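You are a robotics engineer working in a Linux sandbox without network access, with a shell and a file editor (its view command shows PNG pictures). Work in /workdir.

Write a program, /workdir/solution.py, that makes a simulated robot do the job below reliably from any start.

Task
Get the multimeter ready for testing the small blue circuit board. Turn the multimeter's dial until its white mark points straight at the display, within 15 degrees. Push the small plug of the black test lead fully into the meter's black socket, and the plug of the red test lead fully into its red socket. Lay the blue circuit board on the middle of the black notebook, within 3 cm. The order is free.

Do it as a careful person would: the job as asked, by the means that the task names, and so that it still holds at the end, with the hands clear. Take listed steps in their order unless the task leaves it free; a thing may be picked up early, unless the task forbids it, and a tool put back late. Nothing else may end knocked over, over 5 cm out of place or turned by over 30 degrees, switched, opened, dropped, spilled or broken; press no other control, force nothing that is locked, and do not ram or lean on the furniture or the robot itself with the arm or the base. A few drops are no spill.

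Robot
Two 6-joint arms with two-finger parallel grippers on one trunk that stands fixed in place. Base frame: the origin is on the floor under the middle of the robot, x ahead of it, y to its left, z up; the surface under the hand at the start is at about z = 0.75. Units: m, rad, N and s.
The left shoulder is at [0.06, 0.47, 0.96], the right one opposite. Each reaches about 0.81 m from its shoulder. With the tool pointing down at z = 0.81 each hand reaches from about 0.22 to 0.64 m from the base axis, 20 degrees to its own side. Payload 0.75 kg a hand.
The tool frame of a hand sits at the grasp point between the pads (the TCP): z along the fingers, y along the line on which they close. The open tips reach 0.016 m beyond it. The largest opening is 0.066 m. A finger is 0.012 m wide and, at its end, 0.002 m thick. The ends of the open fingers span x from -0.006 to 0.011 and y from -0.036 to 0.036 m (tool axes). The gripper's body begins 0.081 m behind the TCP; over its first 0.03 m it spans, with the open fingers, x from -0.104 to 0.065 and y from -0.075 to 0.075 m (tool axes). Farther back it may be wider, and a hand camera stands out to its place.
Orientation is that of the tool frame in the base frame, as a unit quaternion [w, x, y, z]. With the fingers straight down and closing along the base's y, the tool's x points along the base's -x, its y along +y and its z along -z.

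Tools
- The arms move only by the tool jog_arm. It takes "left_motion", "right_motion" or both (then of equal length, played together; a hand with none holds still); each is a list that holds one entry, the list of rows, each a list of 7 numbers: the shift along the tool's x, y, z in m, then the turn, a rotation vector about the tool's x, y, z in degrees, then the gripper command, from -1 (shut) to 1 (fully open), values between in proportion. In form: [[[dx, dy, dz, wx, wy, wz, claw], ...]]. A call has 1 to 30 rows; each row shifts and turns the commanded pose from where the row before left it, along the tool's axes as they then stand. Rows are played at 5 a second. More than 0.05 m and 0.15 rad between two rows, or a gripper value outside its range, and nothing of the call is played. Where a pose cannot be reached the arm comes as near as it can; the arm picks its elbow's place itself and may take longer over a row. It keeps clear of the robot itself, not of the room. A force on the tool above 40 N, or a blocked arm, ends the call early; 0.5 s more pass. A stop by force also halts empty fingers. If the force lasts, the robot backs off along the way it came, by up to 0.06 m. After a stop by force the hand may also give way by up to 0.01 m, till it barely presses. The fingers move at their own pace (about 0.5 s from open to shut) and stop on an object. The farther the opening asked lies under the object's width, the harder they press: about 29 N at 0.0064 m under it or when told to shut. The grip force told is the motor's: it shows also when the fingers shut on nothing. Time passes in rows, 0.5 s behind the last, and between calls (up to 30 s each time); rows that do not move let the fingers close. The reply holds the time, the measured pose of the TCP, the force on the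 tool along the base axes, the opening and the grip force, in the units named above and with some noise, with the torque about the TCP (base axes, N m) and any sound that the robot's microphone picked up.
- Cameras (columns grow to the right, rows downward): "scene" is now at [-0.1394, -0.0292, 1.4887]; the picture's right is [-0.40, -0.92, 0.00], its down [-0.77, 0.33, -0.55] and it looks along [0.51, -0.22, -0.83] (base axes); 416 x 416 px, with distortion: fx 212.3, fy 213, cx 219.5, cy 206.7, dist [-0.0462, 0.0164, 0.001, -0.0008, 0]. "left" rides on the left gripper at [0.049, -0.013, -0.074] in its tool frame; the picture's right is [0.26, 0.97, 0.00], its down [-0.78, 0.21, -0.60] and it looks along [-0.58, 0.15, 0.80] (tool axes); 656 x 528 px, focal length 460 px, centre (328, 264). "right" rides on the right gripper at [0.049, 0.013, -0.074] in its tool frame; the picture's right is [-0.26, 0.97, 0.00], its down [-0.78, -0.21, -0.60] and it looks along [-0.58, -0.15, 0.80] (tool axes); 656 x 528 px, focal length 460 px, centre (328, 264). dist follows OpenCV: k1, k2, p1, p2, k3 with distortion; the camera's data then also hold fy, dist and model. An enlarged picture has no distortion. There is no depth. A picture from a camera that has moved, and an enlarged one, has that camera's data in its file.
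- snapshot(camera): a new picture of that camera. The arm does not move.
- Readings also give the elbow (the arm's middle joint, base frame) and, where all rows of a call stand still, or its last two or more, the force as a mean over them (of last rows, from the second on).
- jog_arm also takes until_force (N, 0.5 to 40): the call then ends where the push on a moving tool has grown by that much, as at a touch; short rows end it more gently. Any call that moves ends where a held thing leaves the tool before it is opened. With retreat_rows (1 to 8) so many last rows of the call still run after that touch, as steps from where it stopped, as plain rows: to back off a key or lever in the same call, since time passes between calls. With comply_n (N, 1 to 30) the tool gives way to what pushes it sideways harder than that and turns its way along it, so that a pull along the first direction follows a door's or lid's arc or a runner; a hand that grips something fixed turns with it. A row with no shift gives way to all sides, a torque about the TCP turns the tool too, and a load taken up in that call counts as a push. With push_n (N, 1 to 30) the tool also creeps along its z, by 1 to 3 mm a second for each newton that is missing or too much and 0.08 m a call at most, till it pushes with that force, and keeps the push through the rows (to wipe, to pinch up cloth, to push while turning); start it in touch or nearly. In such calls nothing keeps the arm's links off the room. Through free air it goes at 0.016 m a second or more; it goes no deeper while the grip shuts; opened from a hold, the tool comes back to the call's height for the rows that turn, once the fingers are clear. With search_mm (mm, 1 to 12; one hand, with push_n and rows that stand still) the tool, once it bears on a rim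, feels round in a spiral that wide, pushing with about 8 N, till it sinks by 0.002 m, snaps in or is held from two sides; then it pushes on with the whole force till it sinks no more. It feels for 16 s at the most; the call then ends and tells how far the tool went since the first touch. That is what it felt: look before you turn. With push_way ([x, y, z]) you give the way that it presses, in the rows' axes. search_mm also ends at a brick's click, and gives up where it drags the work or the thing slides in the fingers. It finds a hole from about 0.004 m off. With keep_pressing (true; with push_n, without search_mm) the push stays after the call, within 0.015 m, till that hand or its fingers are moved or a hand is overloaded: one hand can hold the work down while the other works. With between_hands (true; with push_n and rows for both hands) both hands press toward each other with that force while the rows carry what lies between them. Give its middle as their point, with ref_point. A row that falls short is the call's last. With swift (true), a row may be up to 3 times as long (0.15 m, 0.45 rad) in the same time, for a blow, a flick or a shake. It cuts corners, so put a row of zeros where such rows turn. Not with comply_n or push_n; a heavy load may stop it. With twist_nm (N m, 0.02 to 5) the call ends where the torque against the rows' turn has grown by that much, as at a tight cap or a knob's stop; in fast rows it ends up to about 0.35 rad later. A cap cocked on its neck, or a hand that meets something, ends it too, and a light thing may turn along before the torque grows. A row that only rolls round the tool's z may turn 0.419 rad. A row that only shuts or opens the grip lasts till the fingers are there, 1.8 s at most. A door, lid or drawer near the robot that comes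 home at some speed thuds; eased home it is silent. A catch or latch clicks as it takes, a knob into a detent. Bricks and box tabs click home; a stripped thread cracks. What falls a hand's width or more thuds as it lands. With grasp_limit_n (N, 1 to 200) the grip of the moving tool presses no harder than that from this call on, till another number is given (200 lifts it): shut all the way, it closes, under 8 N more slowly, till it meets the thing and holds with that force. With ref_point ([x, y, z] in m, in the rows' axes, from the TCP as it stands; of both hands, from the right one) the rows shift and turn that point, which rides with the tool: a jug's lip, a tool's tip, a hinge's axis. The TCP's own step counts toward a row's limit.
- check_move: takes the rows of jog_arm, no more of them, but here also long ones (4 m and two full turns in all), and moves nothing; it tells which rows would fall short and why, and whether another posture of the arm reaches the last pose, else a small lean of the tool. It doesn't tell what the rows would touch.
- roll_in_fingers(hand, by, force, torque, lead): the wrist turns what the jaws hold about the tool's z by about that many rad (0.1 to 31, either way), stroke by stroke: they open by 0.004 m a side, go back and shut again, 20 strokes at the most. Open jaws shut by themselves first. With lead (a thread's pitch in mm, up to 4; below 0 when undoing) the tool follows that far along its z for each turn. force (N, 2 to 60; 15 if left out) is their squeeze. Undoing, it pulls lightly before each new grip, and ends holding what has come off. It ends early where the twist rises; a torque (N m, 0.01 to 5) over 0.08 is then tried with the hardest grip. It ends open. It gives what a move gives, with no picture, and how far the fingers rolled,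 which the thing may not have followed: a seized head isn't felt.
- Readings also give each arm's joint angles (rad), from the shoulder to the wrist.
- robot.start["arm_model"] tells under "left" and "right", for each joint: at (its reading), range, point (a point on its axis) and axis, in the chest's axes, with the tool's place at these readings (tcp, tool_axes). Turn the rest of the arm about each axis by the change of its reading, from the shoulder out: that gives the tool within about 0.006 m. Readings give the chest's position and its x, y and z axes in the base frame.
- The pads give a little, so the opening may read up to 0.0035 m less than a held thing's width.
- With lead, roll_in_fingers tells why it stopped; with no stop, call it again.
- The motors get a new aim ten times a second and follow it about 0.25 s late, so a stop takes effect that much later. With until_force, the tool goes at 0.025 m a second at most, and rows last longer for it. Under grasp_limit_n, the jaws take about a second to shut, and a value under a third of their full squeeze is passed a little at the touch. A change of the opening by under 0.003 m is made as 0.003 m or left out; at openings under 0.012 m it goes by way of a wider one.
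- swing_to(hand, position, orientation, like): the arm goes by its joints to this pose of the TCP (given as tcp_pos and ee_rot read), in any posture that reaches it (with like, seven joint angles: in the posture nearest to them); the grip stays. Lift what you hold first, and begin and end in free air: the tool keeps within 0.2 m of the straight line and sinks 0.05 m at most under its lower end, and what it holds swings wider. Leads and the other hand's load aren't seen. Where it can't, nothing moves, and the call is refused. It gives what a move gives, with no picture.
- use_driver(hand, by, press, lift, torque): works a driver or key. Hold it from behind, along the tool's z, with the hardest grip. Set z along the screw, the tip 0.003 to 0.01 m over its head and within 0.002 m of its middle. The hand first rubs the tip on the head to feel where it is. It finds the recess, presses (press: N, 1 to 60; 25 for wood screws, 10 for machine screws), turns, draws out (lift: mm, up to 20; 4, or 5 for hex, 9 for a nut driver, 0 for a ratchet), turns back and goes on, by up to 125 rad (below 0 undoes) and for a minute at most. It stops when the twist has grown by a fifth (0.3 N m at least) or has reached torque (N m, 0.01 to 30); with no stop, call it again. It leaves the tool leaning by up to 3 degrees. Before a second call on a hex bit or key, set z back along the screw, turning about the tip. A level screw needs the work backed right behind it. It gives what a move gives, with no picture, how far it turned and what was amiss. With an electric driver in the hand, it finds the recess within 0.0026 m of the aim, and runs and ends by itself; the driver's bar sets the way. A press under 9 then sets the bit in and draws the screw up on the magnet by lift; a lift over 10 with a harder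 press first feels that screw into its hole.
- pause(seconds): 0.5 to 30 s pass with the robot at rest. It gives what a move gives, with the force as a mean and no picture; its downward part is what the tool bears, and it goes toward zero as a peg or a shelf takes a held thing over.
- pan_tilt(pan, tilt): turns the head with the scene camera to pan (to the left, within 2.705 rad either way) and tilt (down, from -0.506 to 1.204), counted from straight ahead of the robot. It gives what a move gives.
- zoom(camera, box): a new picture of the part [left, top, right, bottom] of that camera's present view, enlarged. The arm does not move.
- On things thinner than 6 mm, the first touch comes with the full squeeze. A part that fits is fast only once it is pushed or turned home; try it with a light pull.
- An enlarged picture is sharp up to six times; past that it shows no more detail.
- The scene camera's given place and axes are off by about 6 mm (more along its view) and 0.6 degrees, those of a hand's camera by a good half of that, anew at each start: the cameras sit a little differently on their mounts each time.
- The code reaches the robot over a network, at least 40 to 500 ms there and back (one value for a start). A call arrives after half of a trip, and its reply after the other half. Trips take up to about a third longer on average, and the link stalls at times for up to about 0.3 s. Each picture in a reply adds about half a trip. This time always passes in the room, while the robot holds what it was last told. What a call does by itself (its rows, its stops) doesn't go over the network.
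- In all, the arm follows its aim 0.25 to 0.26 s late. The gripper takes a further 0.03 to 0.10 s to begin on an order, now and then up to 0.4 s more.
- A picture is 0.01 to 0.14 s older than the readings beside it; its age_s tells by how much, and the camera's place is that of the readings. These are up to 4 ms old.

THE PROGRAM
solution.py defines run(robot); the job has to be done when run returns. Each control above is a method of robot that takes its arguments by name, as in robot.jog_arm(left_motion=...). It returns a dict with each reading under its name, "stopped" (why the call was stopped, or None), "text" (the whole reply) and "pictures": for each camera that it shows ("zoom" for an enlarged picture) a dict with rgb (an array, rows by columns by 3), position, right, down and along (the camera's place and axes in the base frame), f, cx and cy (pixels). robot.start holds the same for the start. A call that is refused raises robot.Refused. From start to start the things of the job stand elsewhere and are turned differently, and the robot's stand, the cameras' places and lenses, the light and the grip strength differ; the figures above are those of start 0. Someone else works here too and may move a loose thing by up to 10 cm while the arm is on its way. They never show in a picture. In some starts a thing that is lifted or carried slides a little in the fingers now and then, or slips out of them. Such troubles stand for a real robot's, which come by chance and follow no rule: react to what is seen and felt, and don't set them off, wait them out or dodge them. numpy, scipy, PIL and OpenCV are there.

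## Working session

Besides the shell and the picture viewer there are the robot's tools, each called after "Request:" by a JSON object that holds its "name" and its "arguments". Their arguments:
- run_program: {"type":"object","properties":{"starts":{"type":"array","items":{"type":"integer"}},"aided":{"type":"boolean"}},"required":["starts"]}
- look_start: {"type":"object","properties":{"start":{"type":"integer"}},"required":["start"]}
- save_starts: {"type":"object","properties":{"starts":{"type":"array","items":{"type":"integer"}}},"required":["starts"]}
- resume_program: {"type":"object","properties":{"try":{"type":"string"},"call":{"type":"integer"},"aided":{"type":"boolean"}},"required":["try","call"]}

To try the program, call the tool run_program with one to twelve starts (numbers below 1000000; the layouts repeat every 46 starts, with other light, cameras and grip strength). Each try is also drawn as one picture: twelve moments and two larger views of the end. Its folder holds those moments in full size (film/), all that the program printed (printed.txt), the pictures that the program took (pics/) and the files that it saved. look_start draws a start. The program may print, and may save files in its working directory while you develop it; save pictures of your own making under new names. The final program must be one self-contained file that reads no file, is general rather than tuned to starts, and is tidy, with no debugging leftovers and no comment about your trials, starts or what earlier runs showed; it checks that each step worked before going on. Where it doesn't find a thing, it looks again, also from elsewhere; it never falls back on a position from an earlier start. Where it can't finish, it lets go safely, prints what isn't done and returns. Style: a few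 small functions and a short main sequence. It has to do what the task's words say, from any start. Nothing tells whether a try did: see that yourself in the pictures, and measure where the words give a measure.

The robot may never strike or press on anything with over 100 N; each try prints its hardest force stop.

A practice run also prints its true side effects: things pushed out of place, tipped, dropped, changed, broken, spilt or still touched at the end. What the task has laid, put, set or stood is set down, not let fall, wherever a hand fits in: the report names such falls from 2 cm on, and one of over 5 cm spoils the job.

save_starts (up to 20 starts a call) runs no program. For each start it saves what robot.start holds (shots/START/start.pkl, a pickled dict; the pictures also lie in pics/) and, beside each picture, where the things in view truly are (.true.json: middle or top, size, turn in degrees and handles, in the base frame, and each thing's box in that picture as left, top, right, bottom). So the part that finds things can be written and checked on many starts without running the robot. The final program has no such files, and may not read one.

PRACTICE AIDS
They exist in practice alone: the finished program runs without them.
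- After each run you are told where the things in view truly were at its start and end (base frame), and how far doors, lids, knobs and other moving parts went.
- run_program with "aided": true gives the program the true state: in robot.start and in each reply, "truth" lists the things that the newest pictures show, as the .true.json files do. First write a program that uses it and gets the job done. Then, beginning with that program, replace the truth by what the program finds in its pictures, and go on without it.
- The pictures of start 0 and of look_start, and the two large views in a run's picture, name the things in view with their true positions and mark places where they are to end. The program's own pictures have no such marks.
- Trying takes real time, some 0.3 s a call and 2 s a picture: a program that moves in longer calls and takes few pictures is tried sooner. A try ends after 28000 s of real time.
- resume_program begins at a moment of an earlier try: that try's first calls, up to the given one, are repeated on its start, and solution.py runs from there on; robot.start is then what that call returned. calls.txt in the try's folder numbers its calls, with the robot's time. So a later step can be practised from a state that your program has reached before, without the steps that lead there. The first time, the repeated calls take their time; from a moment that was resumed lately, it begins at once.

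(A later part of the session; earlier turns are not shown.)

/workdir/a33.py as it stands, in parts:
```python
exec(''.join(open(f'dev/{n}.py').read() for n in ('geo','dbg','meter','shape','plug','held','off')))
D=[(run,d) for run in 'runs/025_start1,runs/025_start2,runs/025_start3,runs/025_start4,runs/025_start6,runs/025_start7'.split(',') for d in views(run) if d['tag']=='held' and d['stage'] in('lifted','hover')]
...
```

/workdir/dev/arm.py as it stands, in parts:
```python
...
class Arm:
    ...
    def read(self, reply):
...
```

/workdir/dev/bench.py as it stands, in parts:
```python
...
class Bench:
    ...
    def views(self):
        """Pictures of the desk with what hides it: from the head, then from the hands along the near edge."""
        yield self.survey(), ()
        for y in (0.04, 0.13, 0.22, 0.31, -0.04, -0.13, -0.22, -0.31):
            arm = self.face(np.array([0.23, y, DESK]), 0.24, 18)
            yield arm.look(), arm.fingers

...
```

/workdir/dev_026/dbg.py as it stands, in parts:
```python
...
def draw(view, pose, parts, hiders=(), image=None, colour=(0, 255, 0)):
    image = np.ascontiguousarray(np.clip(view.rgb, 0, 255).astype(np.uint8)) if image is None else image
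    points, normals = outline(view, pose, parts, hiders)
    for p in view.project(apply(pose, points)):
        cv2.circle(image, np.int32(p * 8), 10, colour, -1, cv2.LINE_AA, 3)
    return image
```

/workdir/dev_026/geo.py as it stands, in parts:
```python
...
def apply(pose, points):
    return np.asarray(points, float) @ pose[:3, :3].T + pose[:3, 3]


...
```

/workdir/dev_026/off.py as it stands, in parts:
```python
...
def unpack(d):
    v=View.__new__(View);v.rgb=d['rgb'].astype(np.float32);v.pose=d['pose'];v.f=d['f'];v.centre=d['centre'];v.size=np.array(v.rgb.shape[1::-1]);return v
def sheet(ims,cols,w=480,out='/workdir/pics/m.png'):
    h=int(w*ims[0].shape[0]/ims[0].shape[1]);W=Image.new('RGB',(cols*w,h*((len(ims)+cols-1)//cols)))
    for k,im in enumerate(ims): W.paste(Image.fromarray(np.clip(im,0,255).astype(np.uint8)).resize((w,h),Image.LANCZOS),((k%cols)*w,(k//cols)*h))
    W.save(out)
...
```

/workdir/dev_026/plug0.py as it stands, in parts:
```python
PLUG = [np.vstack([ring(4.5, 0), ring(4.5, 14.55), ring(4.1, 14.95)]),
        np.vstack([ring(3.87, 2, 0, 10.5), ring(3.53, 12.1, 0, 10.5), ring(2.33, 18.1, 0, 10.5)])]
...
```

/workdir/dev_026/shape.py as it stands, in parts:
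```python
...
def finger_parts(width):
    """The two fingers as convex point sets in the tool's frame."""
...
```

Request:
{"name": "run_program", "arguments": {"starts": [2,3,4,6,8,9,10,13], "aided": true}}

```text
start 2: the program ran to its end; ended at 438 s after 202 calls; force stops 0; side effects: none; picture: runs/027_start2/film.png
truly, at the start (base frame, m): range dial middle [0.366, -0.05, 0.78], turned to 45.0 degrees (shut 0.0, open 270.0); multimeter middle [0.37, -0.05, 0.763], turned -90.0 degrees; salvaged circuit board middle [0.346, -0.128, 0.754], turned 168.0 degrees; notebook middle [0.603, -0.176, 0.756], turned -180.0 degrees; test probe middle [0.352, 0.14, 0.755], turned -90.0 degrees; test lead middle [0.296, 0.144, 0.752]; small battery middle [0.479, 0.088, 0.759], turned -78.0 degrees; small battery middle [0.461, 0.146, 0.759], turned -87.0 degrees; test lead middle [0.279, -0.054, 0.754]; case screw middle [0.502, 0.008, 0.756], turned 50.0 degrees; small battery middle [0.495, 0.145, 0.759], turned -91.0 degrees; glass fuse middle [0.492, -0.352, 0.757], turned -98.0 degrees; small battery middle [0.524, 0.089, 0.759], turned -98.0 degrees; battery tray middle [0.51, 0.12, 0.758], turned -88.0 degrees; spare circuit board middle [0.37, -0.29, 0.754], turned -90.0 degrees; case screw middle [0.516, -0.003, 0.756], turned -50.0 degrees
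truly, at the end (base frame, m): range dial middle [0.365, -0.047, 0.78], turned to 134.9 degrees (shut 0.0, open 270.0); test lead plug middle [0.311, -0.062, 0.784], turned 14.0 degrees; multimeter middle [0.369, -0.047, 0.763], turned -90.0 degrees; test lead plug middle [0.331, -0.055, 0.784], turned -91.0 degrees; salvaged circuit board middle [0.595, -0.173, 0.767], turned -152.0 degrees; notebook middle [0.603, -0.176, 0.756], turned -180.0 degrees; test probe middle [0.288, -0.31, 0.755], turned -90.0 degrees; spare circuit board middle [0.37, -0.29, 0.754], turned -90.0 degrees; test lead middle [0.304, 0.142, 0.756]; test probe middle [0.352, 0.14, 0.755], turned -90.0 degrees; ruler middle [0.426, -0.41, 0.751], turned -90.0 degrees; steel parts dish middle [0.3, -0.53, 0.771], turned -90.0 degrees; plastic jug middle [0.384, 0.587, 0.818], turned -10.0 degrees; computer tower middle [0.601, 0.367, 0.935], turned -90.0 degrees; test lead middle [0.266, -0.046, 0.755]; small battery middle [0.461, 0.146, 0.759], turned -87.0 degrees
truly, parts that move: range dial turns from 0 (shut) to 270 (open) degrees: 45 at the start, 44.5 to 134.9 on the way, 134.9 at the end
Trying again: a place is out of both cameras' reach.
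Trying again: the plug is not in the fingers.
Not done: nothing.
PLAN board right [ 357.4 -125.6  767.5] yaw 170.0 z [ 0.255 -0.045 -0.966] 0.032 [ 601.6 -169.8  780.8] yaw -1
PLAN red 1.09 left flip 180 tilt 22 swing 90
PLAN red 1.05 left flip 180 tilt 22 swing 90
PUSH 16 True [ 1.2 -4.9 14.9]
RESULT left True 0.087 [-1.8 -0.3 -1.  -0.1  0.9 -9. ]
SEATED red 1.43 [-0.8  0.3  1.6  0.5  2.  -0.8]
PLAN black 0.8 right flip 180 tilt 12 swing 15
PUSH 16 True [ 0.2 -1.3 18.6]
RESULT right True 0.106 [-0.4 -0.1 -0.2 -1.4  0.5 -0.7]
SEATED black 1.25 [-0.3  0.7  0.9  2.5  0.6 -1.7]

start 3: the program ran to its end; ended at 367 s after 160 calls; force stops 0; side effects: none; picture: runs/027_start3/film.png
truly, at the start (base frame, m): range dial middle [0.28, -0.019, 0.78], turned to 45.0 degrees (shut 0.0, open 270.0); test lead plug middle [0.408, -0.117, 0.758], turned 94.0 degrees; multimeter middle [0.276, -0.019, 0.763], turned 95.0 degrees; salvaged circuit board middle [0.39, -0.036, 0.754], turned -16.0 degrees; notebook middle [0.56, -0.13, 0.756], turned -90.0 degrees; spare circuit board middle [0.37, -0.24, 0.754], turned -90.0 degrees; test probe middle [0.292, -0.26, 0.755], turned -89.0 degrees; glass fuse middle [0.492, -0.303, 0.757], turned -98.0 degrees; ruler middle [0.426, -0.36, 0.751], turned -90.0 degrees; blown fuse middle [0.532, -0.304, 0.757], turned -88.0 degrees; test lead middle [0.285, -0.018, 0.758]; glass fuse middle [0.572, -0.305, 0.757], turned -78.0 degrees; test probe middle [0.348, 0.19, 0.755], turned -90.0 degrees; parts tray middle [0.535, -0.37, 0.758], turned -92.0 degrees; test lead middle [0.285, 0.225, 0.753]; power resistor middle [0.53, -0.41, 0.758], turned -89.0 degrees
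truly, at the end (base frame, m): range dial middle [0.278, -0.023, 0.78], turned to 135.0 degrees (shut 0.0, open 270.0); test lead plug middle [0.33, -0.007, 0.784], turned 169.0 degrees; multimeter middle [0.274, -0.024, 0.763], turned 95.0 degrees; test lead plug middle [0.305, -0.006, 0.784], turned -9.0 degrees; salvaged circuit board middle [0.558, -0.133, 0.767], turned 35.0 degrees; notebook middle [0.56, -0.13, 0.756], turned -90.0 degrees; test probe middle [0.292, -0.26, 0.755], turned -89.0 degrees; test lead middle [0.3, 0.198, 0.755]; spare circuit board middle [0.37, -0.24, 0.754], turned -90.0 degrees; steel parts dish middle [0.3, -0.48, 0.771], turned -90.0 degrees; test probe middle [0.348, 0.19, 0.755], turned -90.0 degrees; ruler middle [0.426, -0.36, 0.751], turned -90.0 degrees; glass fuse middle [0.492, -0.303, 0.757], turned -98.0 degrees; small battery middle [0.461, 0.196, 0.759], turned -87.0 degrees; power resistor middle [0.486, -0.408, 0.758], turned -84.0 degrees; small battery middle [0.495, 0.195, 0.759], turned -91.0 degrees
truly, parts that move: range dial turns from 0 (shut) to 270 (open) degrees: 45 at the start, 44.7 to 135 on the way, 135 at the end
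Not done: nothing.
PLAN board right [385.7 -36.  767.5] yaw 162.0 z [ 0.246 -0.08  -0.966] 0.032 [ 552.2 -134.1  780.7] yaw -145.
PLAN black 0.35 right flip 0 tilt 12 swing -15
PUSH 16 True [ 6.4  9.5 17. ]
RESULT right True 0.064 [ 5.  -0.6 -5.3  0.  -1.6 -0.8]
SEATED black 1.27 [-0.   0.3 -0.2  1.1 -0.1 -0.6]
PLAN red 0.93 left flip 180 tilt 12 swing -15
PUSH 21 True [ 4.8 -7.2 19.1]
RESULT left True 0.069 [ 0.7  0.6  0.9  1.4 -0.3  0.8]
SEATED red 1.28 [-0.   0.1  1.1 -1.4  0.1  1.1]

start 4: the program ran to its end; ended at 692 s after 384 calls; force stops 0; side effects: meter was pushed out of place; picture: runs/027_start4/film.png
truly, at the start (base frame, m): range dial middle [0.293, 0.042, 0.78], turned to 45.0 degrees (shut 0.0, open 270.0); test lead plug middle [0.408, -0.195, 0.757], turned 59.0 degrees; multimeter middle [0.297, 0.042, 0.763], turned -83.0 degrees; test lead plug middle [0.445, 0.1, 0.757], turned -105.0 degrees; salvaged circuit board middle [0.281, -0.157, 0.754], turned 53.0 degrees; notebook middle [0.609, -0.122, 0.756], turned 10.0 degrees; spare circuit board middle [0.42, -0.24, 0.754], turned -90.0 degrees; test probe middle [0.342, -0.26, 0.755], turned -90.0 degrees; ruler middle [0.476, -0.36, 0.751], turned -90.0 degrees; glass fuse middle [0.542, -0.302, 0.757], turned -98.0 degrees; blown fuse middle [0.582, -0.304, 0.757], turned -88.0 degrees; power resistor middle [0.536, -0.408, 0.758], turned -84.0 degrees; test probe middle [0.402, 0.19, 0.755], turned -89.0 degrees; steel parts dish middle [0.35, -0.48, 0.771], turned -90.0 degrees; test lead middle [0.322, -0.042, 0.752]; parts tray middle [0.585, -0.37, 0.758], turned -92.0 degrees
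truly, at the end (base frame, m): range dial middle [0.399, 0.118, 0.782], turned to 135.0 degrees (shut 0.0, open 270.0); test lead plug middle [0.349, 0.149, 0.787], turned 33.0 degrees; multimeter middle [0.401, 0.115, 0.765], turned -141.0 degrees; test lead plug middle [0.373, 0.135, 0.787], turned 173.0 degrees; salvaged circuit board middle [0.611, -0.119, 0.767], turned -58.0 degrees; notebook middle [0.609, -0.122, 0.756], turned 10.0 degrees; test probe middle [0.34, -0.251, 0.755], turned -80.0 degrees; test lead middle [0.375, 0.206, 0.762]; steel parts dish middle [0.35, -0.48, 0.771], turned -90.0 degrees; spare circuit board middle [0.42, -0.24, 0.754], turned -90.0 degrees; test probe middle [0.423, 0.197, 0.755], turned -86.0 degrees; ruler middle [0.476, -0.36, 0.751], turned -90.0 degrees; small battery middle [0.511, 0.196, 0.759], turned -87.0 degrees; glass fuse middle [0.542, -0.302, 0.757], turned -98.0 degrees; power resistor middle [0.536, -0.408, 0.758], turned -84.0 degrees; test lead middle [0.308, 0.031, 0.756]
truly, parts that move: range dial turns from 0 (shut) to 270 (open) degrees: 45 at the start, 44.4 to 135 on the way, 135 at the end
Trying again: the multimeter is not where it was seen.
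Trying again: a place is out of both cameras' reach.
Trying again: a place is out of both cameras' reach.
Trying again: a place is out of both cameras' reach.
Trying again: a place is out of both cameras' reach.
Trying again: a place is out of both cameras' reach.
Trying again: a place is out of both cameras' reach.
Trying again: the plug is not in the fingers.
Trying again: the plug is not in the fingers.
Not done: the red plug.
PLAN board right [ 273.6 -150.   767.5] yaw -36.0 z [-0.209  0.152 -0.966] 0.042 [ 608.7 -120.2  780.3] yaw -1
PLAN red 0.22 left flip 180 tilt 12 swing 15
PUSH 31 False [ 1.6 -5.7 24.2]
RESULT left False 0.1 [ 5.2  3.3  0.2  1.9 -2.2 -0.3]
STOPOVER [360. 150. 750.] yaw 0.0 z [0. 0. 1.]
PLAN red 0.11 left flip 0 tilt 12 swing 45
PUSH 11 True [ 4.2 -6.2 14.9]
PLAN black 0.2 right flip 180 tilt 12 swing None
STOPOVER [300.  30. 750.] yaw -90.0 z [0. 0. 1.]
PLAN black 0.4 left flip 0 tilt 12 swing 75
PLAN black 0.39 left flip 0 tilt 12 swing 75
PLAN black 0.39 left flip 0 tilt 12 swing 75
PUSH 16 False [-3.   1.4 18.3]
RESULT left False 0.143 [-1.1 -3.9 -1.  -0.1 -1.6 -2.7]
PUSH 21 False [-6.   3.3 20.2]
RESULT left False 0.138 [-2.8 -1.7 -0.9 -1.8 -0.3 -1.6]
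PUSH 16 True [ 4.8 -5.8 17.2]
RESULT left True 0.135 [-0.1 -0.2  0.4 -0.6 -0.6 -0.2]
SEATED black 0.99 [-0.9 -0.1  0.2  0.1 -3.9 -5.6]

start 6: the program ran to its end; ended at 706 s after 261 calls; force stops 0; side effects: none; picture: runs/027_start6/film.png
truly, at the start (base frame, m): range dial middle [0.306, 0.128, 0.78], turned to 45.0 degrees (shut 0.0, open 270.0); multimeter middle [0.308, 0.132, 0.763], turned -29.0 degrees; salvaged circuit board middle [0.364, -0.047, 0.754], turned 32.0 degrees; notebook middle [0.52, 0.014, 0.756], turned -92.0 degrees; test probe middle [0.352, 0.29, 0.755], turned -90.0 degrees; test lead middle [0.344, 0.351, 0.754]; small battery middle [0.461, 0.296, 0.759], turned -87.0 degrees; small battery middle [0.479, 0.238, 0.759], turned -78.0 degrees; small battery middle [0.495, 0.295, 0.759], turned -91.0 degrees; battery tray middle [0.51, 0.27, 0.758], turned -88.0 degrees; small battery middle [0.524, 0.239, 0.759], turned -98.0 degrees; case screw middle [0.502, 0.158, 0.756], turned 50.0 degrees; small battery middle [0.529, 0.295, 0.759], turned -95.0 degrees; test probe middle [0.291, -0.16, 0.756], turned -90.0 degrees; case screw middle [0.516, 0.147, 0.756], turned -50.0 degrees; case screw middle [0.529, 0.156, 0.756], turned 5.0 degrees
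truly, at the end (base frame, m): range dial middle [0.305, 0.13, 0.78], turned to 135.0 degrees (shut 0.0, open 270.0); test lead plug middle [0.222, -0.068, 0.757], turned 130.0 degrees; multimeter middle [0.307, 0.133, 0.763], turned -29.0 degrees; test lead plug middle [0.302, 0.099, 0.784], turned -105.0 degrees; salvaged circuit board middle [0.515, 0.012, 0.767], turned 44.0 degrees; notebook middle [0.52, 0.014, 0.756], turned -92.0 degrees; steel parts dish middle [0.3, -0.38, 0.771], turned -90.0 degrees; test lead middle [0.336, 0.331, 0.759]; test probe middle [0.352, 0.29, 0.755], turned -90.0 degrees; test probe middle [0.291, -0.16, 0.756], turned -90.0 degrees; ruler middle [0.426, -0.26, 0.751], turned -90.0 degrees; small battery middle [0.461, 0.296, 0.759], turned -87.0 degrees; spare circuit board middle [0.37, -0.14, 0.754], turned -90.0 degrees; power resistor middle [0.486, -0.308, 0.758], turned -84.0 degrees; small battery middle [0.479, 0.238, 0.759], turned -78.0 degrees; small battery middle [0.495, 0.295, 0.759], turned -91.0 degrees
truly, parts that move: range dial turns from 0 (shut) to 270 (open) degrees: 45 at the start, 44.4 to 135.1 on the way, 135 at the end
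Trying again: the black plug was not found.
Trying again: the black plug is not where it was seen.
Trying again: a place is out of both cameras' reach.
Trying again: a place is out of both cameras' reach.
Trying again: a place is out of both cameras' reach.
Trying again: the black plug is not where it was seen.
Trying again: the black plug is not where it was seen.
Trying again: a place is out of both cameras' reach.
Not done: the black plug.
PLAN board left [364.2 -44.9 767.5] yaw 124.0 z [ 0.145 -0.215 -0.966] 0.042 [509.9  20.  780.7] yaw 135.0 z [
PLAN red 0.21 left flip 180 tilt 12 swing 15
PUSH 26 True [ 0.6 -4.4 19.9]
RESULT left True 0.16 [ 0.1 -0.1  0.3 -1.5  1.4 -0.9]
SEATED red 1.62 [ 0.1 -0.1  0.9  0.   0.5 -1.1]
PLAN black 2.03 left flip 0 tilt -10 swing 90
PLAN black 2.03 left flip 0 tilt -10 swing 90
PLAN black 2.03 left flip 0 tilt -10 swing 90

start 8: the program ran to its end; ended at 957 s after 475 calls; force stops 0; side effects: meter was pushed out of place; picture: runs/027_start8/film.png
truly, at the start (base frame, m): range dial middle [0.352, 0.066, 0.78], turned to 45.0 degrees (shut 0.0, open 270.0); test lead plug middle [0.384, -0.009, 0.757], turned 13.0 degrees; multimeter middle [0.348, 0.067, 0.763], turned 82.0 degrees; salvaged circuit board middle [0.291, -0.024, 0.754], turned -119.0 degrees; notebook middle [0.574, 0.005, 0.756], turned 92.0 degrees; test probe middle [0.342, -0.16, 0.755], turned -89.0 degrees; test lead middle [0.291, 0.249, 0.741]; test lead middle [0.26, 0.084, 0.752]; spare circuit board middle [0.42, -0.14, 0.754], turned -90.0 degrees; test probe middle [0.398, 0.29, 0.755], turned -90.0 degrees; small battery middle [0.529, 0.238, 0.759], turned -78.0 degrees; small battery middle [0.511, 0.296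, 0.759], turned -87.0 degrees; case screw middle [0.552, 0.157, 0.756], turned 50.0 degrees; small battery middle [0.545, 0.295, 0.759], turned -91.0 degrees; ruler middle [0.476, -0.26, 0.751], turned -90.0 degrees; case screw middle [0.566, 0.147, 0.756], turned -50.0 degrees
truly, at the end (base frame, m): range dial middle [0.236, 0.101, 0.788], turned to 134.9 degrees (shut 0.0, open 270.0); multimeter middle [0.235, 0.103, 0.771], turned 14.0 degrees; salvaged circuit board middle [0.503, 0.023, 0.767], turned -35.0 degrees; notebook middle [0.574, 0.005, 0.756], turned 92.0 degrees; test lead middle [0.303, 0.226, 0.759]; steel parts dish middle [0.35, -0.38, 0.771], turned -90.0 degrees; test probe middle [0.398, 0.29, 0.755], turned -90.0 degrees; test lead middle [0.295, 0.095, 0.769]; ruler middle [0.476, -0.26, 0.751], turned -90.0 degrees; spare circuit board middle [0.42, -0.14, 0.754], turned -90.0 degrees; small battery middle [0.511, 0.296, 0.759], turned -87.0 degrees; small battery middle [0.529, 0.238, 0.759], turned -78.0 degrees; small battery middle [0.545, 0.295, 0.759], turned -91.0 degrees; battery tray middle [0.56, 0.27, 0.758], turned -88.0 degrees; glass fuse middle [0.542, -0.203, 0.757], turned -98.0 degrees; precision screwdriver middle [0.573, -0.422, 0.756], turned -6.0 degrees
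truly, parts that move: range dial turns from 0 (shut) to 270 (open) degrees: 45 at the start, 44.6 to 134.9 on the way, 134.9 at the end
Trying again: the black plug is not where it was seen.
Trying again: the black plug is out of reach.
Trying again: the black plug is out of reach.
Trying again: the black plug is out of reach.
Trying again: the black plug is out of reach.
Trying again: the black plug is out of reach.
Trying again: the black plug is out of reach.
Trying again: the black plug is out of reach.
Trying again: the multimeter is not where it was seen.
Trying again: the red plug was not found.
Trying again: the red plug was not found.
Trying again: the red plug was not found.
Trying again: the red plug was not found.
Trying again: the red plug was not found.
Trying again: the red plug was not found.
Trying again: the red plug was not found.
Not done: the black plug, the red plug.
PLAN board right [287.9 -22.6 766. ] yaw -120.0 z [ 0.  0. -1.] 0.032 [562.1  -0.6 780.3] yaw -136.9 z [ 0.469
PLAN black 1.29 right flip 180 tilt 32 swing -90
PLAN red 0.33 left flip 0 tilt 12 swing 45
PUSH 21 True [ 10.2 -14.3  19.9]

start 9: the program ran to its end; ended at 405 s after 195 calls; force stops 0; side effects: none; picture: runs/027_start9/film.png
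truly, at the start (base frame, m): range dial middle [0.386, 0.045, 0.78], turned to 45.0 degrees (shut 0.0, open 270.0); multimeter middle [0.385, 0.041, 0.763], turned 168.0 degrees; salvaged circuit board middle [0.405, -0.08, 0.754], turned 131.0 degrees; notebook middle [0.59, -0.097, 0.756], turned -78.0 degrees; test lead middle [0.309, 0.236, 0.752]; test probe middle [0.348, 0.24, 0.755], turned -90.0 degrees; small battery middle [0.479, 0.188, 0.759], turned -78.0 degrees; small battery middle [0.461, 0.246, 0.759], turned -87.0 degrees; case screw middle [0.502, 0.108, 0.756], turned 50.0 degrees; spare circuit board middle [0.37, -0.19, 0.754], turned -90.0 degrees; small battery middle [0.495, 0.245, 0.759], turned -91.0 degrees; case screw middle [0.516, 0.097, 0.756], turned -50.0 degrees; small battery middle [0.524, 0.189, 0.759], turned -98.0 degrees; test probe middle [0.292, -0.21, 0.755], turned -90.0 degrees; battery tray middle [0.51, 0.22, 0.758], turned -88.0 degrees; case screw middle [0.529, 0.106, 0.756], turned 5.0 degrees
truly, at the end (base frame, m): range dial middle [0.379, 0.049, 0.78], turned to 135.0 degrees (shut 0.0, open 270.0); test lead plug middle [0.369, 0.101, 0.784], turned -15.0 degrees; multimeter middle [0.379, 0.045, 0.763], turned 169.0 degrees; test lead plug middle [0.371, 0.08, 0.784], turned 79.0 degrees; salvaged circuit board middle [0.588, -0.099, 0.767], turned 35.0 degrees; notebook middle [0.59, -0.097, 0.756], turned -78.0 degrees; steel parts dish middle [0.3, -0.43, 0.771], turned -90.0 degrees; test lead middle [0.317, 0.229, 0.755]; test probe middle [0.348, 0.24, 0.755], turned -90.0 degrees; test probe middle [0.292, -0.21, 0.755], turned -89.0 degrees; spare circuit board middle [0.37, -0.19, 0.754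], turned -90.0 degrees; ruler middle [0.426, -0.31, 0.751], turned -90.0 degrees; small battery middle [0.461, 0.246, 0.759], turned -87.0 degrees; small battery middle [0.495, 0.245, 0.759], turned -91.0 degrees; glass fuse middle [0.492, -0.252, 0.757], turned -98.0 degrees; small battery middle [0.479, 0.188, 0.759], turned -78.0 degrees
truly, parts that move: range dial turns from 0 (shut) to 270 (open) degrees: 45 at the start, 43.9 to 135.4 on the way, 135 at the end
Not done: nothing.
PLAN board right [405.1 -69.3 767.5] yaw -48.0 z [-0.173  0.192 -0.966] 0.032 [592.3 -96.  780.3] yaw -144.9 z
PLAN black 1.68 left flip 180 tilt 22 swing 90
PUSH 31 False [ 1.9 -1.1 23.9]
RESULT left False 0.156 [ 3.1 -0.1  0.5 -0.2 18.9  3.2]
PUSH 31 False [-4.4 -1.7 18.8]
RESULT left True 0.095 [ 1.  -0.1  0.9 -0.8 -1.9 -4.4]
SEATED black 2.03 [ 0.2  0.1  1.  -0.4 -0.3 -5. ]
PLAN red 0.77 left flip 180 tilt 12 swing 0
PUSH 21 True [ 4.1 -5.5 22.1]
RESULT left True 0.074 [ 1.4  0.4  1.5 -0.  -1.5 -0.4]
SEATED red 1.76 [-0.6 -0.6  1.3 -1.6  2.1  0.5]

start 10: the program ran to its end; ended at 777 s after 352 calls; force stops 0; side effects: none; picture: runs/027_start10/film.png
truly, at the start (base frame, m): range dial middle [0.432, -0.008, 0.78], turned to 45.0 degrees (shut 0.0, open 270.0); multimeter middle [0.428, -0.008, 0.763], turned 91.0 degrees; salvaged circuit board middle [0.356, -0.157, 0.754], turned -37.0 degrees; notebook middle [0.647, -0.083, 0.756], turned -91.0 degrees; test probe middle [0.342, -0.26, 0.755], turned -89.0 degrees; spare circuit board middle [0.42, -0.24, 0.754], turned -90.0 degrees; test lead middle [0.315, 0.203, 0.754]; test probe middle [0.398, 0.19, 0.755], turned -90.0 degrees; test lead middle [0.248, 0.033, 0.73]; small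 battery middle [0.529, 0.138, 0.759], turned -78.0 degrees; small battery middle [0.511, 0.196, 0.759], turned -87.0 degrees; case screw middle [0.552, 0.058, 0.756], turned 50.0 degrees; small battery middle [0.545, 0.195, 0.759], turned -91.0 degrees; case screw middle [0.566, 0.047, 0.756], turned -50.0 degrees; battery tray middle [0.56, 0.17, 0.758], turned -88.0 degrees; small battery middle [0.574, 0.139, 0.759], turned -98.0 degrees
truly, at the end (base frame, m): range dial middle [0.453, -0.072, 0.78], turned to 135.0 degrees (shut 0.0, open 270.0); multimeter middle [0.449, -0.072, 0.763], turned 92.0 degrees; test lead plug middle [0.482, -0.06, 0.784], turned 32.0 degrees; salvaged circuit board middle [0.644, -0.077, 0.767], turned -56.0 degrees; notebook middle [0.647, -0.083, 0.756], turned -91.0 degrees; test probe middle [0.341, -0.26, 0.755], turned -87.0 degrees; steel parts dish middle [0.35, -0.48, 0.771], turned -90.0 degrees; spare circuit board middle [0.42, -0.24, 0.754], turned -90.0 degrees; test probe middle [0.398, 0.19, 0.755], turned -90.0 degrees; test lead middle [0.366, 0.153, 0.757]; ruler middle [0.476, -0.36, 0.751], turned -90.0 degrees; small battery middle [0.511, 0.196, 0.759], turned -87.0 degrees; glass fuse middle [0.542, -0.302, 0.757], turned -98.0 degrees; power resistor middle [0.536, -0.408, 0.758], turned -84.0 degrees; small battery middle [0.545, 0.195, 0.759], turned -91.0 degrees; test lead middle [0.284, 0.008, 0.749]
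truly, parts that move: range dial turns from 0 (shut) to 270 (open) degrees: 45 at the start, 44.8 to 136.5 on the way, 135 at the end
Trying again: the black plug is not where it was seen.
Trying again: the black plug is not where it was seen.
Trying again: the black plug is not where it was seen.
Trying again: the black plug is not where it was seen.
Trying again: the black plug is not where it was seen.
Trying again: the black plug is not where it was seen.
Trying again: the black plug is not where it was seen.
Not done: the black plug.
PLAN board right [ 362.2 -150.8  767.5] yaw -128.0 z [ 0.159  0.204 -0.966] 0.042 [646.  -77.3 780.3] yaw -146
PLAN black 1.32 right flip 0 tilt 22 swing 60
PUSH 26 False [ 8.7  9.3 23.7]
RESULT right False 0.058 [-5.4  0.9 -1.2 -0.5 -1.1 -8.9]
STOPOVER [300.   0. 750.] yaw 90.0 z [0. 0. 1.]
PLAN black 1.15 right flip 0 tilt 32 swing 75
PLAN black 1.2 right flip 0 tilt 32 swing 75
PLAN black 1.19 right flip 0 tilt 32 swing 75
PLAN black 1.2 right flip 0 tilt 32 swing 75
PLAN black 1.19 right flip 0 tilt 32 swing 75
PLAN black 1.19 right flip 0 tilt 32 swing 75
PLAN black 1.19 right flip 0 tilt 32 swing 75
PLAN red 1.95 right flip 180 tilt 12 swing 30
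PUSH 31 False [ 5.9  3.5 26.3]
RESULT right False 0.028 [ 4.  -1.9 -0.2  0.6  0.9 -0.3]
PUSH 21 True [22.3 21.6 22.8]
RESULT right True 0.02 [ 0.2 -0.2  0.7 -0.3  0.7 -0.1]
SEATED red 1.54 [ 0.3 -0.1  0.8 -0.7  1.  -0.5]

start 13: the program ran to its end; ended at 646 s after 309 calls; force stops 0; side effects: none; picture: runs/027_start13/film.png
truly, at the start (base frame, m): range dial middle [0.417, -0.006, 0.78], turned to 45.0 degrees (shut 0.0, open 270.0); multimeter middle [0.416, -0.002, 0.763], turned 12.0 degrees; test lead plug middle [0.34, 0.117, 0.757], turned -165.0 degrees; salvaged circuit board middle [0.401, -0.131, 0.754], turned 86.0 degrees; notebook middle [0.626, -0.076, 0.756], turned 14.0 degrees; test probe middle [0.34, -0.21, 0.756], turned -90.0 degrees; spare circuit board middle [0.42, -0.19, 0.754], turned -90.0 degrees; test probe middle [0.398, 0.24, 0.755], turned -90.0 degrees; test lead middle [0.417, 0.245, 0.753]; small battery middle [0.529, 0.188, 0.759], turned -78.0 degrees; case screw middle [0.552, 0.108, 0.756], turned 50.0 degrees; ruler middle [0.476, -0.31, 0.751], turned -90.0 degrees; small battery middle [0.511, 0.246, 0.759], turned -87.0 degrees; case screw middle [0.566, 0.097, 0.756], turned -50.0 degrees; glass fuse middle [0.542, -0.252, 0.757], turned -98.0 degrees; test lead middle [0.222, -0.036, 0.68]
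truly, at the end (base frame, m): range dial middle [0.409, -0.001, 0.78], turned to 135.0 degrees (shut 0.0, open 270.0); multimeter middle [0.408, 0.003, 0.763], turned 10.0 degrees; test lead plug middle [0.429, -0.026, 0.784], turned -92.0 degrees; salvaged circuit board middle [0.622, -0.068, 0.767], turned 36.0 degrees; notebook middle [0.626, -0.076, 0.756], turned 14.0 degrees; steel parts dish middle [0.35, -0.43, 0.771], turned -90.0 degrees; test probe middle [0.34, -0.21, 0.756], turned -90.0 degrees; test probe middle [0.398, 0.24, 0.755], turned -90.0 degrees; test lead middle [0.425, 0.23, 0.755]; spare circuit board middle [0.42, -0.19, 0.754], turned -90.0 degrees; ruler middle [0.476, -0.31, 0.751], turned -90.0 degrees; small battery middle [0.511, 0.246, 0.759], turned -87.0 degrees; small battery middle [0.545, 0.245, 0.759], turned -91.0 degrees; glass fuse middle [0.542, -0.252, 0.757], turned -98.0 degrees; small battery middle [0.529, 0.188, 0.759], turned -78.0 degrees; battery tray middle [0.56, 0.22, 0.758], turned -88.0 degrees
truly, parts that move: range dial turns from 0 (shut) to 270 (open) degrees: 45 at the start, 45 to 135.1 on the way, 135 at the end
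Trying again: the black plug is not where it was seen.
Trying again: the black plug is not where it was seen.
Trying again: the black plug is not where it was seen.
Trying again: the black plug is not where it was seen.
Trying again: the black plug is not where it was seen.
Trying again: the black plug is not where it was seen.
Trying again: the black plug is not where it was seen.
Trying again: the black plug is not where it was seen.
Not done: the black plug.
PLAN board right [ 405.4 -132.9  767.5] yaw -96.0 z [ 0.027  0.257 -0.966] 0.032 [620.  -75.  780.3] yaw -144.
PLAN black 1.15 right flip 0 tilt -22 swing -60
PLAN black 1.12 right flip 0 tilt -22 swing -60
PLAN black 1.12 right flip 0 tilt -22 swing -60
PLAN black 1.12 right flip 0 tilt -22 swing -60
PLAN black 1.12 right flip 0 tilt -22 swing -60
PLAN black 1.12 right flip 0 tilt -22 swing -60
PLAN black 1.12 right flip 0 tilt -22 swing -60
PLAN black 1.12 right flip 0 tilt -22 swing -60
PLAN red 0.72 left flip 180 tilt 32 swing 15
PUSH 26 False [ 10.3 -13.2  24.5]
RESULT left False 0.077 [ 3.9  2.5 -0.7 -0.2  0.4  0.1]
STOPOVER [330.   0. 750.] yaw 90.0 z [0. 0. 1.]
PLAN red 0.48 right flip 0 tilt 22 swing -15
PUSH 21 True [13.1 16.9 23.3]
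RESULT right True 0.05 [-2.9  0.3  2.3 -1.6  2.9  0.9]
SEATED red 1.46 [ 0.   0.   0.5 -1.  -0.7  3.8]
```

```bash
cd /workdir && ls -d runs/027_* && for s in 6 10 13 8; do echo "== $s"; grep -E "keep .* plug|see plug|PLAN|TROUBLE" runs/027_start$s/log.txt | paste -sd' ' | sed 's/keep/\nkeep/g' | cut -c1-230 | head -9; done
```

```text
runs/027_start10
runs/027_start13
runs/027_start2
runs/027_start3
runs/027_start4
runs/027_start6
runs/027_start8
runs/027_start9
== 6
PLAN board left [364.2 -44.9 767.5] yaw 124.0 z [ 0.145 -0.215 -0.966] 0.042 [509.9  20.  780.7] yaw 135.0 z [ 0.375 -0.375 -0.848] 0.06 see plug red 0.84 0.81 [271.9 247.5 751.2] yaw 26.7 z [0.089 0.01  0.996] 
keep 15 plug PLAN red 0.21 left flip 180 tilt 12 swing 15 see plug red 0.85 0.85 [273.1 247.6 751.3] yaw 26.4 z [0.065 0.009 0.998] 
keep 16 plug see plug red 0.85 0.88 [272.8 247.6 751.2] yaw 26.3 z [0.076 0.012 0.997] 
keep 17 plug see plug black 0.48 0.47 [217.8 -65.7 750. ] yaw -50.0 z [0.046 0.024 0.999] 
keep 32 plug see plug black 0.58 0.36 [ 291.5 -121.7  749.4] yaw 90.9 z [-0.061  0.121  0.991] 
keep 33 plug TROUBLE the black plug was not found see plug black 0.66 0.45 [458.3 310.2 751.1] yaw -79.1 z [0.083 0.129 0.988] 
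keep 36 plug PLAN black 2.03 left flip 0 tilt -10 swing 90 see plug black 0.53 0.2 [460.  305.1 751.2] yaw 86.3 z [-0.028 -0.186  0.982] 
keep 37 plug TROUBLE the black plug is not where it was seen see plug black 0.66 0.45 [458.3 310.5 751.1] yaw -79.1 z [0.086 0.129 0.988] 
keep 40 plug TROUBLE a place is out of both cameras' reach see plug black 0.66 0.45 [458.3 310.7 750.9] yaw -79.2 z [0.078 0.121 0.99 ] 
== 10
PLAN board right [ 362.2 -150.8  767.5] yaw -128.0 z [ 0.159  0.204 -0.966] 0.042 [646.  -77.3 780.3] yaw -146.2 z [ 0.534  0.358 -0.766] 0.012 see plug black 0.77 0.81 [325.5  14.6 748.9] yaw 128.2 z [0.    0.003 1.   ] 
keep 19 plug PLAN black 1.32 right flip 0 tilt 22 swing 60 see plug black 0.83 0.7 [329.3  14.6 747.9] yaw 127.6 z [0.003 0.013 1.   ] 
keep 20 plug see plug black 0.82 0.65 [329.4  14.2 748.5] yaw 127.5 z [0.001 0.008 1.   ] 
keep 21 plug see plug black 0.74 0.8 [298.   -1.3 749.3] yaw 77.7 z [-0.053 -0.093  0.994] 
keep 33 plug PLAN black 1.15 right flip 0 tilt 32 swing 75 see plug black 0.72 0.64 [300.4  -1.7 749.6] yaw 76.7 z [-0.049 -0.086  0.995] 
keep 34 plug see plug black 0.72 0.42 [300.5  -2.  749.7] yaw -114.9 z [-0.043 -0.096  0.994] 
keep 35 plug TROUBLE the black plug is not where it was seen see plug black 0.73 0.8 [297.8  -1.1 749.3] yaw 77.7 z [-0.054 -0.096  0.994] 
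keep 38 plug PLAN black 1.2 right flip 0 tilt 32 swing 75 see plug black 0.73 0.67 [300.6  -1.7 749.3] yaw 76.8 z [-0.048 -0.088  0.995] 
keep 39 plug see plug black 0.73 0.44 [300.6  -1.9 749.5] yaw -113.6 z [-0.036 -0.074  0.997] 
== 13
PLAN board right [ 405.4 -132.9  767.5] yaw -96.0 z [ 0.027  0.257 -0.966] 0.032 [620.  -75.  780.3] yaw -144.8 z [ 0.525  0.37  -0.766] 0.033 see plug black 0.66 0.51 [229.  -62.4 748.8] yaw 21.9 z [0.116 0.005 0.993] 
keep 19 plug PLAN black 1.15 right flip 0 tilt -22 swing -60 see plug black 0.53 0.67 [231.6 -64.  747.1] yaw 22.6 z [-0.041  0.035  0.999] 
keep 20 plug TROUBLE the black plug is not where it was seen see plug black 0.66 0.53 [229.  -62.  748.8] yaw 21.3 z [ 0.098 -0.022  0.995] 
keep 23 plug PLAN black 1.12 right flip 0 tilt -22 swing -60 see plug black 0.52 0.66 [231.3 -64.3 747.2] yaw 22.8 z [-0.038  0.045  0.998] 
keep 24 plug TROUBLE the black plug is not where it was seen see plug black 0.66 0.53 [228.8 -62.2 748.8] yaw 21.8 z [ 0.136 -0.016  0.991] 
keep 27 plug PLAN black 1.12 right flip 0 tilt -22 swing -60 see plug black 0.53 0.68 [231.6 -64.3 747.1] yaw 22.6 z [-0.04   0.035  0.999] 
keep 28 plug TROUBLE the black plug is not where it was seen see plug black 0.66 0.53 [229.3 -62.5 748.6] yaw 21.7 z [0.088 0.003 0.996] 
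keep 31 plug PLAN black 1.12 right flip 0 tilt -22 swing -60 see plug black 0.54 0.67 [231.5 -64.1 746.8] yaw 22.6 z [-0.039  0.031  0.999] 
keep 32 plug TROUBLE the black plug is not where it was seen see plug black 0.66 0.53 [229.  -62.6 748.5] yaw 21.6 z [ 0.09  -0.001  0.996] 
== 8
PLAN board right [287.9 -22.6 766. ] yaw -120.0 z [ 0.  0. -1.] 0.032 [562.1  -0.6 780.3] yaw -136.9 z [ 0.469  0.439 -0.766] 0.031 see plug black 0.81 0.77 [385.6  -9.6 749.6] yaw -168.7 z [-0.176 -0.088  0.98 ] 
keep 19 plug PLAN black 1.29 right flip 180 tilt 32 swing -90 see plug black 0.71 0.38 [374.4 -10.2 748.9] yaw -170.9 z [-0.13   0.037  0.991] 
keep 20 plug TROUBLE the black plug is not where it was seen see plug black 0.8 0.8 [385.7  -9.6 749.9] yaw -168.8 z [-0.174 -0.09   0.981] 
keep 23 plug TROUBLE the black plug is out of reach see plug black 0.8 0.79 [385.7  -9.5 749.9] yaw -168.8 z [-0.177 -0.089  0.98 ] 
keep 26 plug TROUBLE the black plug is out of reach see plug black 0.8 0.79 [385.7  -9.7 749.9] yaw -168.8 z [-0.177 -0.09   0.98 ] 
keep 29 plug TROUBLE the black plug is out of reach see plug black 0.8 0.79 [385.6  -9.5 749.7] yaw -168.8 z [-0.174 -0.09   0.981] 
keep 32 plug TROUBLE the black plug is out of reach see plug black 0.8 0.78 [385.8  -9.7 749.7] yaw -168.8 z [-0.177 -0.086  0.98 ] 
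keep 35 plug TROUBLE the black plug is out of reach see plug black 0.8 0.79 [385.7  -9.6 749.8] yaw -168.9 z [-0.178 -0.091  0.98 ] 
keep 38 plug TROUBLE the black plug is out of reach see plug black 0.8 0.79 [385.7  -9.7 749.7] yaw -168.8 z [-0.175 -0.089  0.981] 
```

```bash
cd /workdir && cat > vw3.py <<'E'
# usage: vw3.py cols width gamma run:n,n run:n,n
exec(''.join(open(f'dev/{n}.py').read() for n in ('geo','dbg','meter','shape','plug','off')))
ims=[]
for spec in sys.argv[4:]:
  run,ns=spec.split(':');D=views('runs/'+run.replace('_','_start'))
  for d in D:
    if d['tag'] in ns.split(',') or str(d.get('n_')) in ns.split(','):
        v=unpack(d);im=np.uint8(255*(d['rgb']/255.)**float(sys.argv[3]))
        if d['tag']=='survey': im=np.ascontiguousarray(np.rot90(im[290:910,70:570],1))
        if 'P' in d and 'tool' in d: im=draw(v,d['P'],PLUG,[apply(d['tool'],p) for p in finger_parts(d['width'])],im)
        im=cv2.resize(im,(656,528));cv2.putText(im,f"{run} {d.get('n_')} {d['tag']}",(5,25),0,0.9,(0,255,255),2);ims.append(im)
sheet(ims,int(sys.argv[1]),int(sys.argv[2]))
E
python3 vw3.py 4 450 0.8 027_6:32,33,36,37 027_10:33,34,35 027_13:19,20 027_8:19,20,18
```

```text
(no output)
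```

View /workdir/pics/m.png

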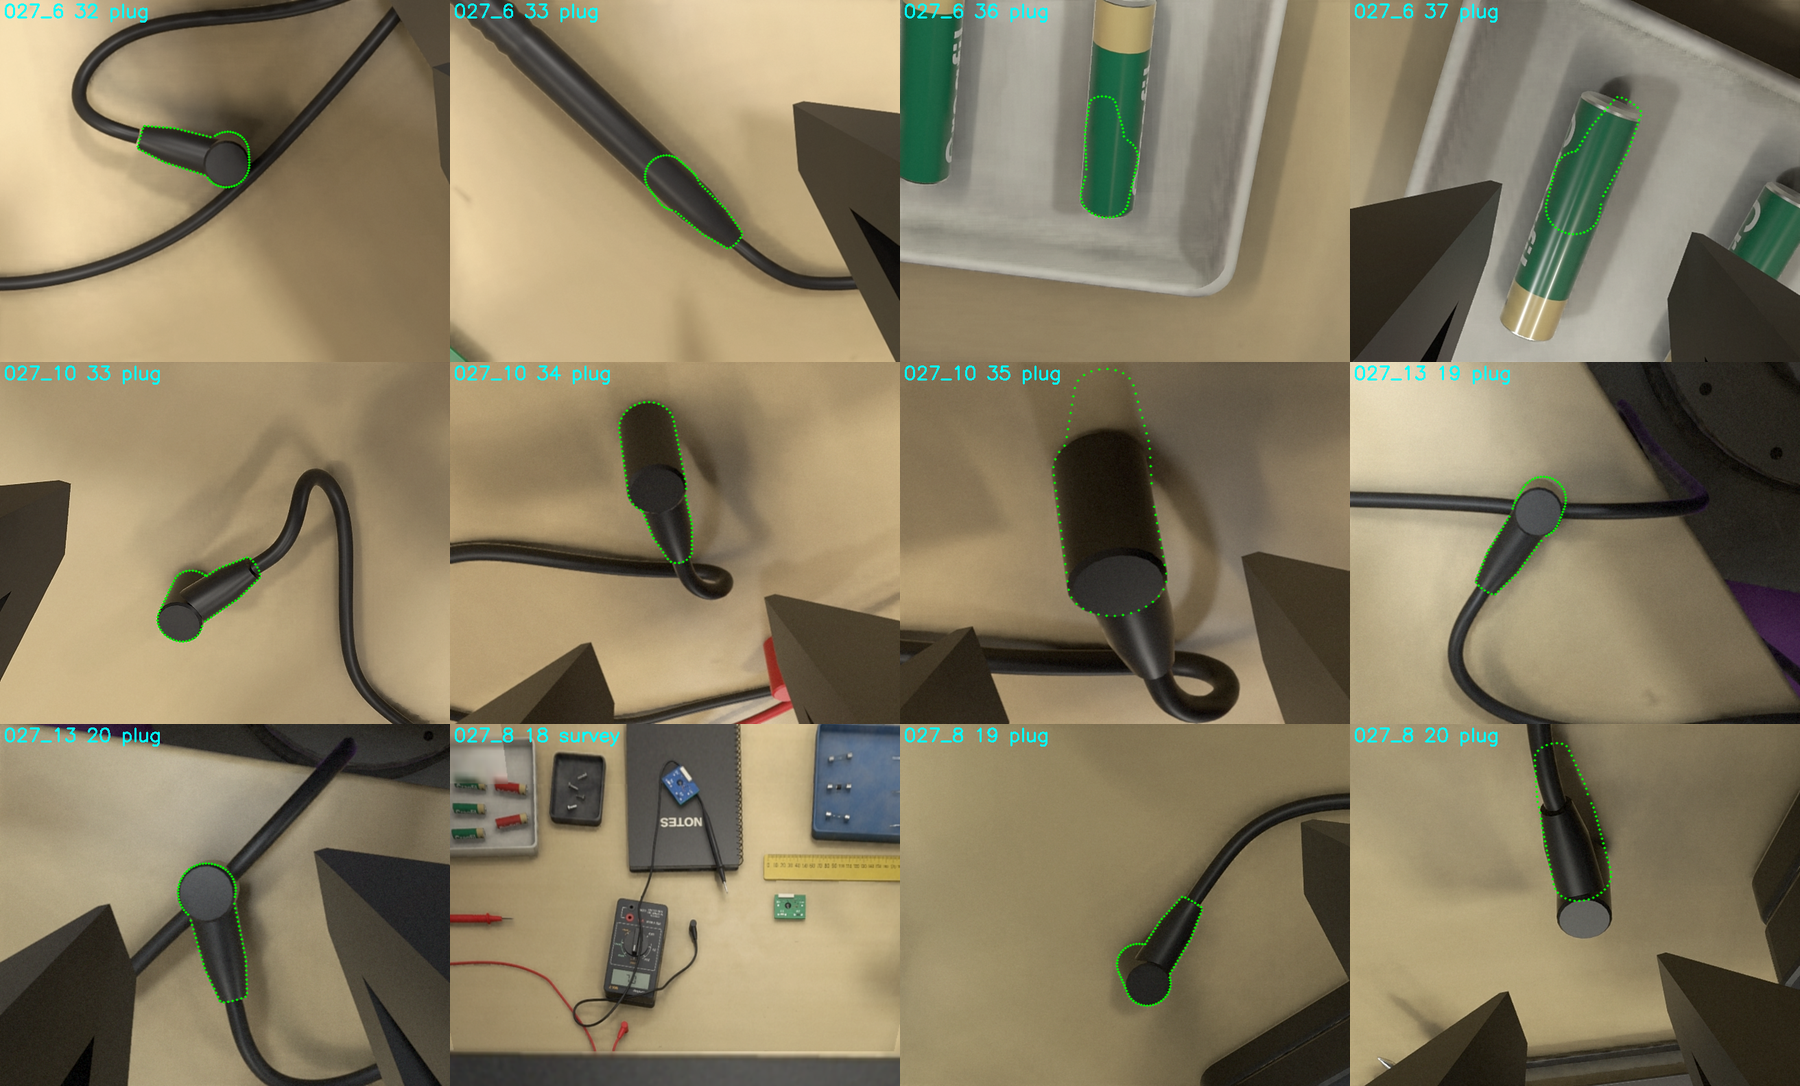

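```bash
cd /workdir && for s in 2 3 4 6 8 9 10 13; do echo "== $s"; python3 - $s <<'E'
import sys,re
L=open(f'runs/027_start{sys.argv[1]}/log.txt').read().split('\n')
for i,l in enumerate(L):
    if l.startswith('before push'):
        held=[x for x in L[:i] if x.startswith('see held')][-1];k=[x for x in L[:i] if x.startswith('keep') and 'held' in x][-1]
        plan=[x for x in L[:i] if x.startswith('PLAN')][-1]
        j=next(n for n in range(i,len(L)) if L[n].startswith('PUSH'))
        import numpy as np
        so=np.array(re.findall(r'socket \[(.*)\]',l)[0].split(),float)
        pr=[np.round(np.array(re.findall(r'\[(.*?)\]',x)[0].split(),float)-so,1).tolist() for x in L[i:j] if x.startswith('press')]
        print(plan[5:],'|',k[5:],held[9:13],l[12:].split(' socket')[0],pr[0],pr[-1],L[j].split('[')[0])
E
done; grep -B12 -A1 "TROUBLE the plug is not in" runs/027_start{2,4}/log.txt | grep -E "shut|see held|TROUBLE|HEARD|keep|STOP" | cut -c15-190
```

```text
== 2
red 1.05 left flip 180 tilt 22 swing 90 | 33 held 1.41 [ 0.4 -0.   1. ] [0.6, 1.2, 0.2] [0.1, 5.4, -0.7] PUSH 16 True 
black 0.8 right flip 180 tilt 12 swing 15 | 46 held 1.24 [0.2 1.1 1.5] [0.1, -1.4, 0.8] [-0.3, -1.3, -0.7] PUSH 16 True 
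== 3
black 0.35 right flip 0 tilt 12 swing -15 | 21 held 1.67 [-0.1 -0.2  3.8] [-1.0, -0.8, 1.7] [-2.3, -1.1, 0.4] PUSH 16 True 
red 0.93 left flip 180 tilt 12 swing -15 | 38 held 1.6  [0.1 0.7 1.3] [-0.2, -0.6, 1.1] [-1.2, 0.3, 0.9] PUSH 21 True 
== 4
red 0.22 left flip 180 tilt 12 swing 15 | 25 held 1.32 [2.2 0.4 2.5] [1.8, 2.6, -0.8] [1.8, 6.7, -9.0] PUSH 31 False 
red 0.11 left flip 0 tilt 12 swing 45 | 39 held 1.51 [0.7 1.2 1. ] [-1.1, 1.2, -0.1] [-1.6, 1.4, -1.1] PUSH 11 True 
black 0.39 left flip 0 tilt 12 swing 75 | 78 held 1.57 [ 1.  -1.2 -1.2] [-2.0, 1.9, -2.7] [-2.1, 3.1, -4.2] PUSH 16 False 
black 0.39 left flip 0 tilt 12 swing 75 | 82 held 1.45 [-0.3  0.6  0.3] [0.5, 0.6, -0.5] [0.1, 3.2, -3.7] PUSH 21 False 
black 0.39 left flip 0 tilt 12 swing 75 | 86 held 1.65 [1.4 1.  2.5] [-1.5, -0.3, 0.1] [0.9, 0.5, -1.2] PUSH 16 True 
== 6
red 0.21 left flip 180 tilt 12 swing 15 | 21 held 1.31 [ 0.1 -0.4  2.2] [0.3, 0.5, 0.9] [-0.1, 2.1, -0.7] PUSH 26 True 
== 8
red 0.33 left flip 0 tilt 12 swing 45 | 50 held 1.74 [ 0.  -1.   0.4] [-0.6, 0.7, 0.2] [1.1, 2.1, -1.0] PUSH 21 True 
== 9
black 1.68 left flip 180 tilt 22 swing 90 | 27 held 1.59 [ 1.3 -1.6  0.7] [-1.5, 1.9, 0.2] [-10.2, 4.7, -5.5] PUSH 31 False 
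black 1.68 left flip 180 tilt 22 swing 90 | 31 held 1.23 [ 0.2 -0.6  0.3] [0.3, 1.3, -0.1] [0.8, 2.4, -3.7] PUSH 31 False 
red 0.77 left flip 180 tilt 12 swing 0 | 44 held 1.4  [0.7 0.2 2.2] [-0.4, -0.2, 0.6] [-0.9, 0.0, -0.8] PUSH 21 True 
== 10
black 1.32 right flip 0 tilt 22 swing 60 | 25 held 1.1  [0.  1.  0.4] [-1.4, -0.5, -1.5] [-5.8, -10.2, -8.0] PUSH 26 False 
red 1.95 right flip 180 tilt 12 swing 30 | 74 held 1.44 [-0.8 -1.8  3.5] [-1.1, 1.0, 1.3] [-4.7, -1.3, -2.2] PUSH 31 False 
red 1.95 right flip 180 tilt 12 swing 30 | 78 held 1.58 [-0.8 -0.6  1.2] [-0.2, 0.4, 1.3] [-0.9, -0.3, -0.3] PUSH 21 True 
== 13
red 0.72 left flip 180 tilt 32 swing 15 | 57 held 1.57 [0.3 0.8 1.6] [-1.6, 1.4, -1.4] [-6.7, 8.1, -5.5] PUSH 26 False 
red 0.48 right flip 0 tilt 22 swing -15 | 71 held 1.31 [-0.   0.3  0.9] [0.4, -1.3, -0.5] [0.5, -4.6, -2.2] PUSH 21 True 
2/log.txt-keep 23 plug
2/log.txt-plug shut None [234.6  59.7 775.1] yaw -46.3 z [-0.252  0.267 -0.93 ] [  8.7 -17.   -0.5] [0.36, 0.11, -0.06] 0.0076 30.8 []
2/log.txt-see held 1.24 [-1.6 -0.2 -2.1 -1.6  1.9 -1.1] 0.0076
2/log.txt-keep 24 held
2/log.txt:TROUBLE the plug is not in the fingers
4/log.txt-keep 63 plug
4/log.txt-keep 64 plug
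4/log.txt-plug shut None [311.3  22.5 778. ] yaw 89.2 z [ 0.045 -0.269 -0.962] [-5.   7.3  6.5] [-0.05, -0.08, 0.01] 0.0 24.8 []
4/log.txt:TROUBLE the plug is not in the fingers
4/log.txt-keep 68 plug
4/log.txt-keep 69 plug
4/log.txt-plug shut None [293.6  45.8 764.3] yaw 88.9 z [-0.014 -0.185 -0.983] [ 4.4 -8.2 -5.9] [-0.29, -0.14, 0.09] 0.0 23.9 []
4/log.txt:TROUBLE the plug is not in the fingers
```

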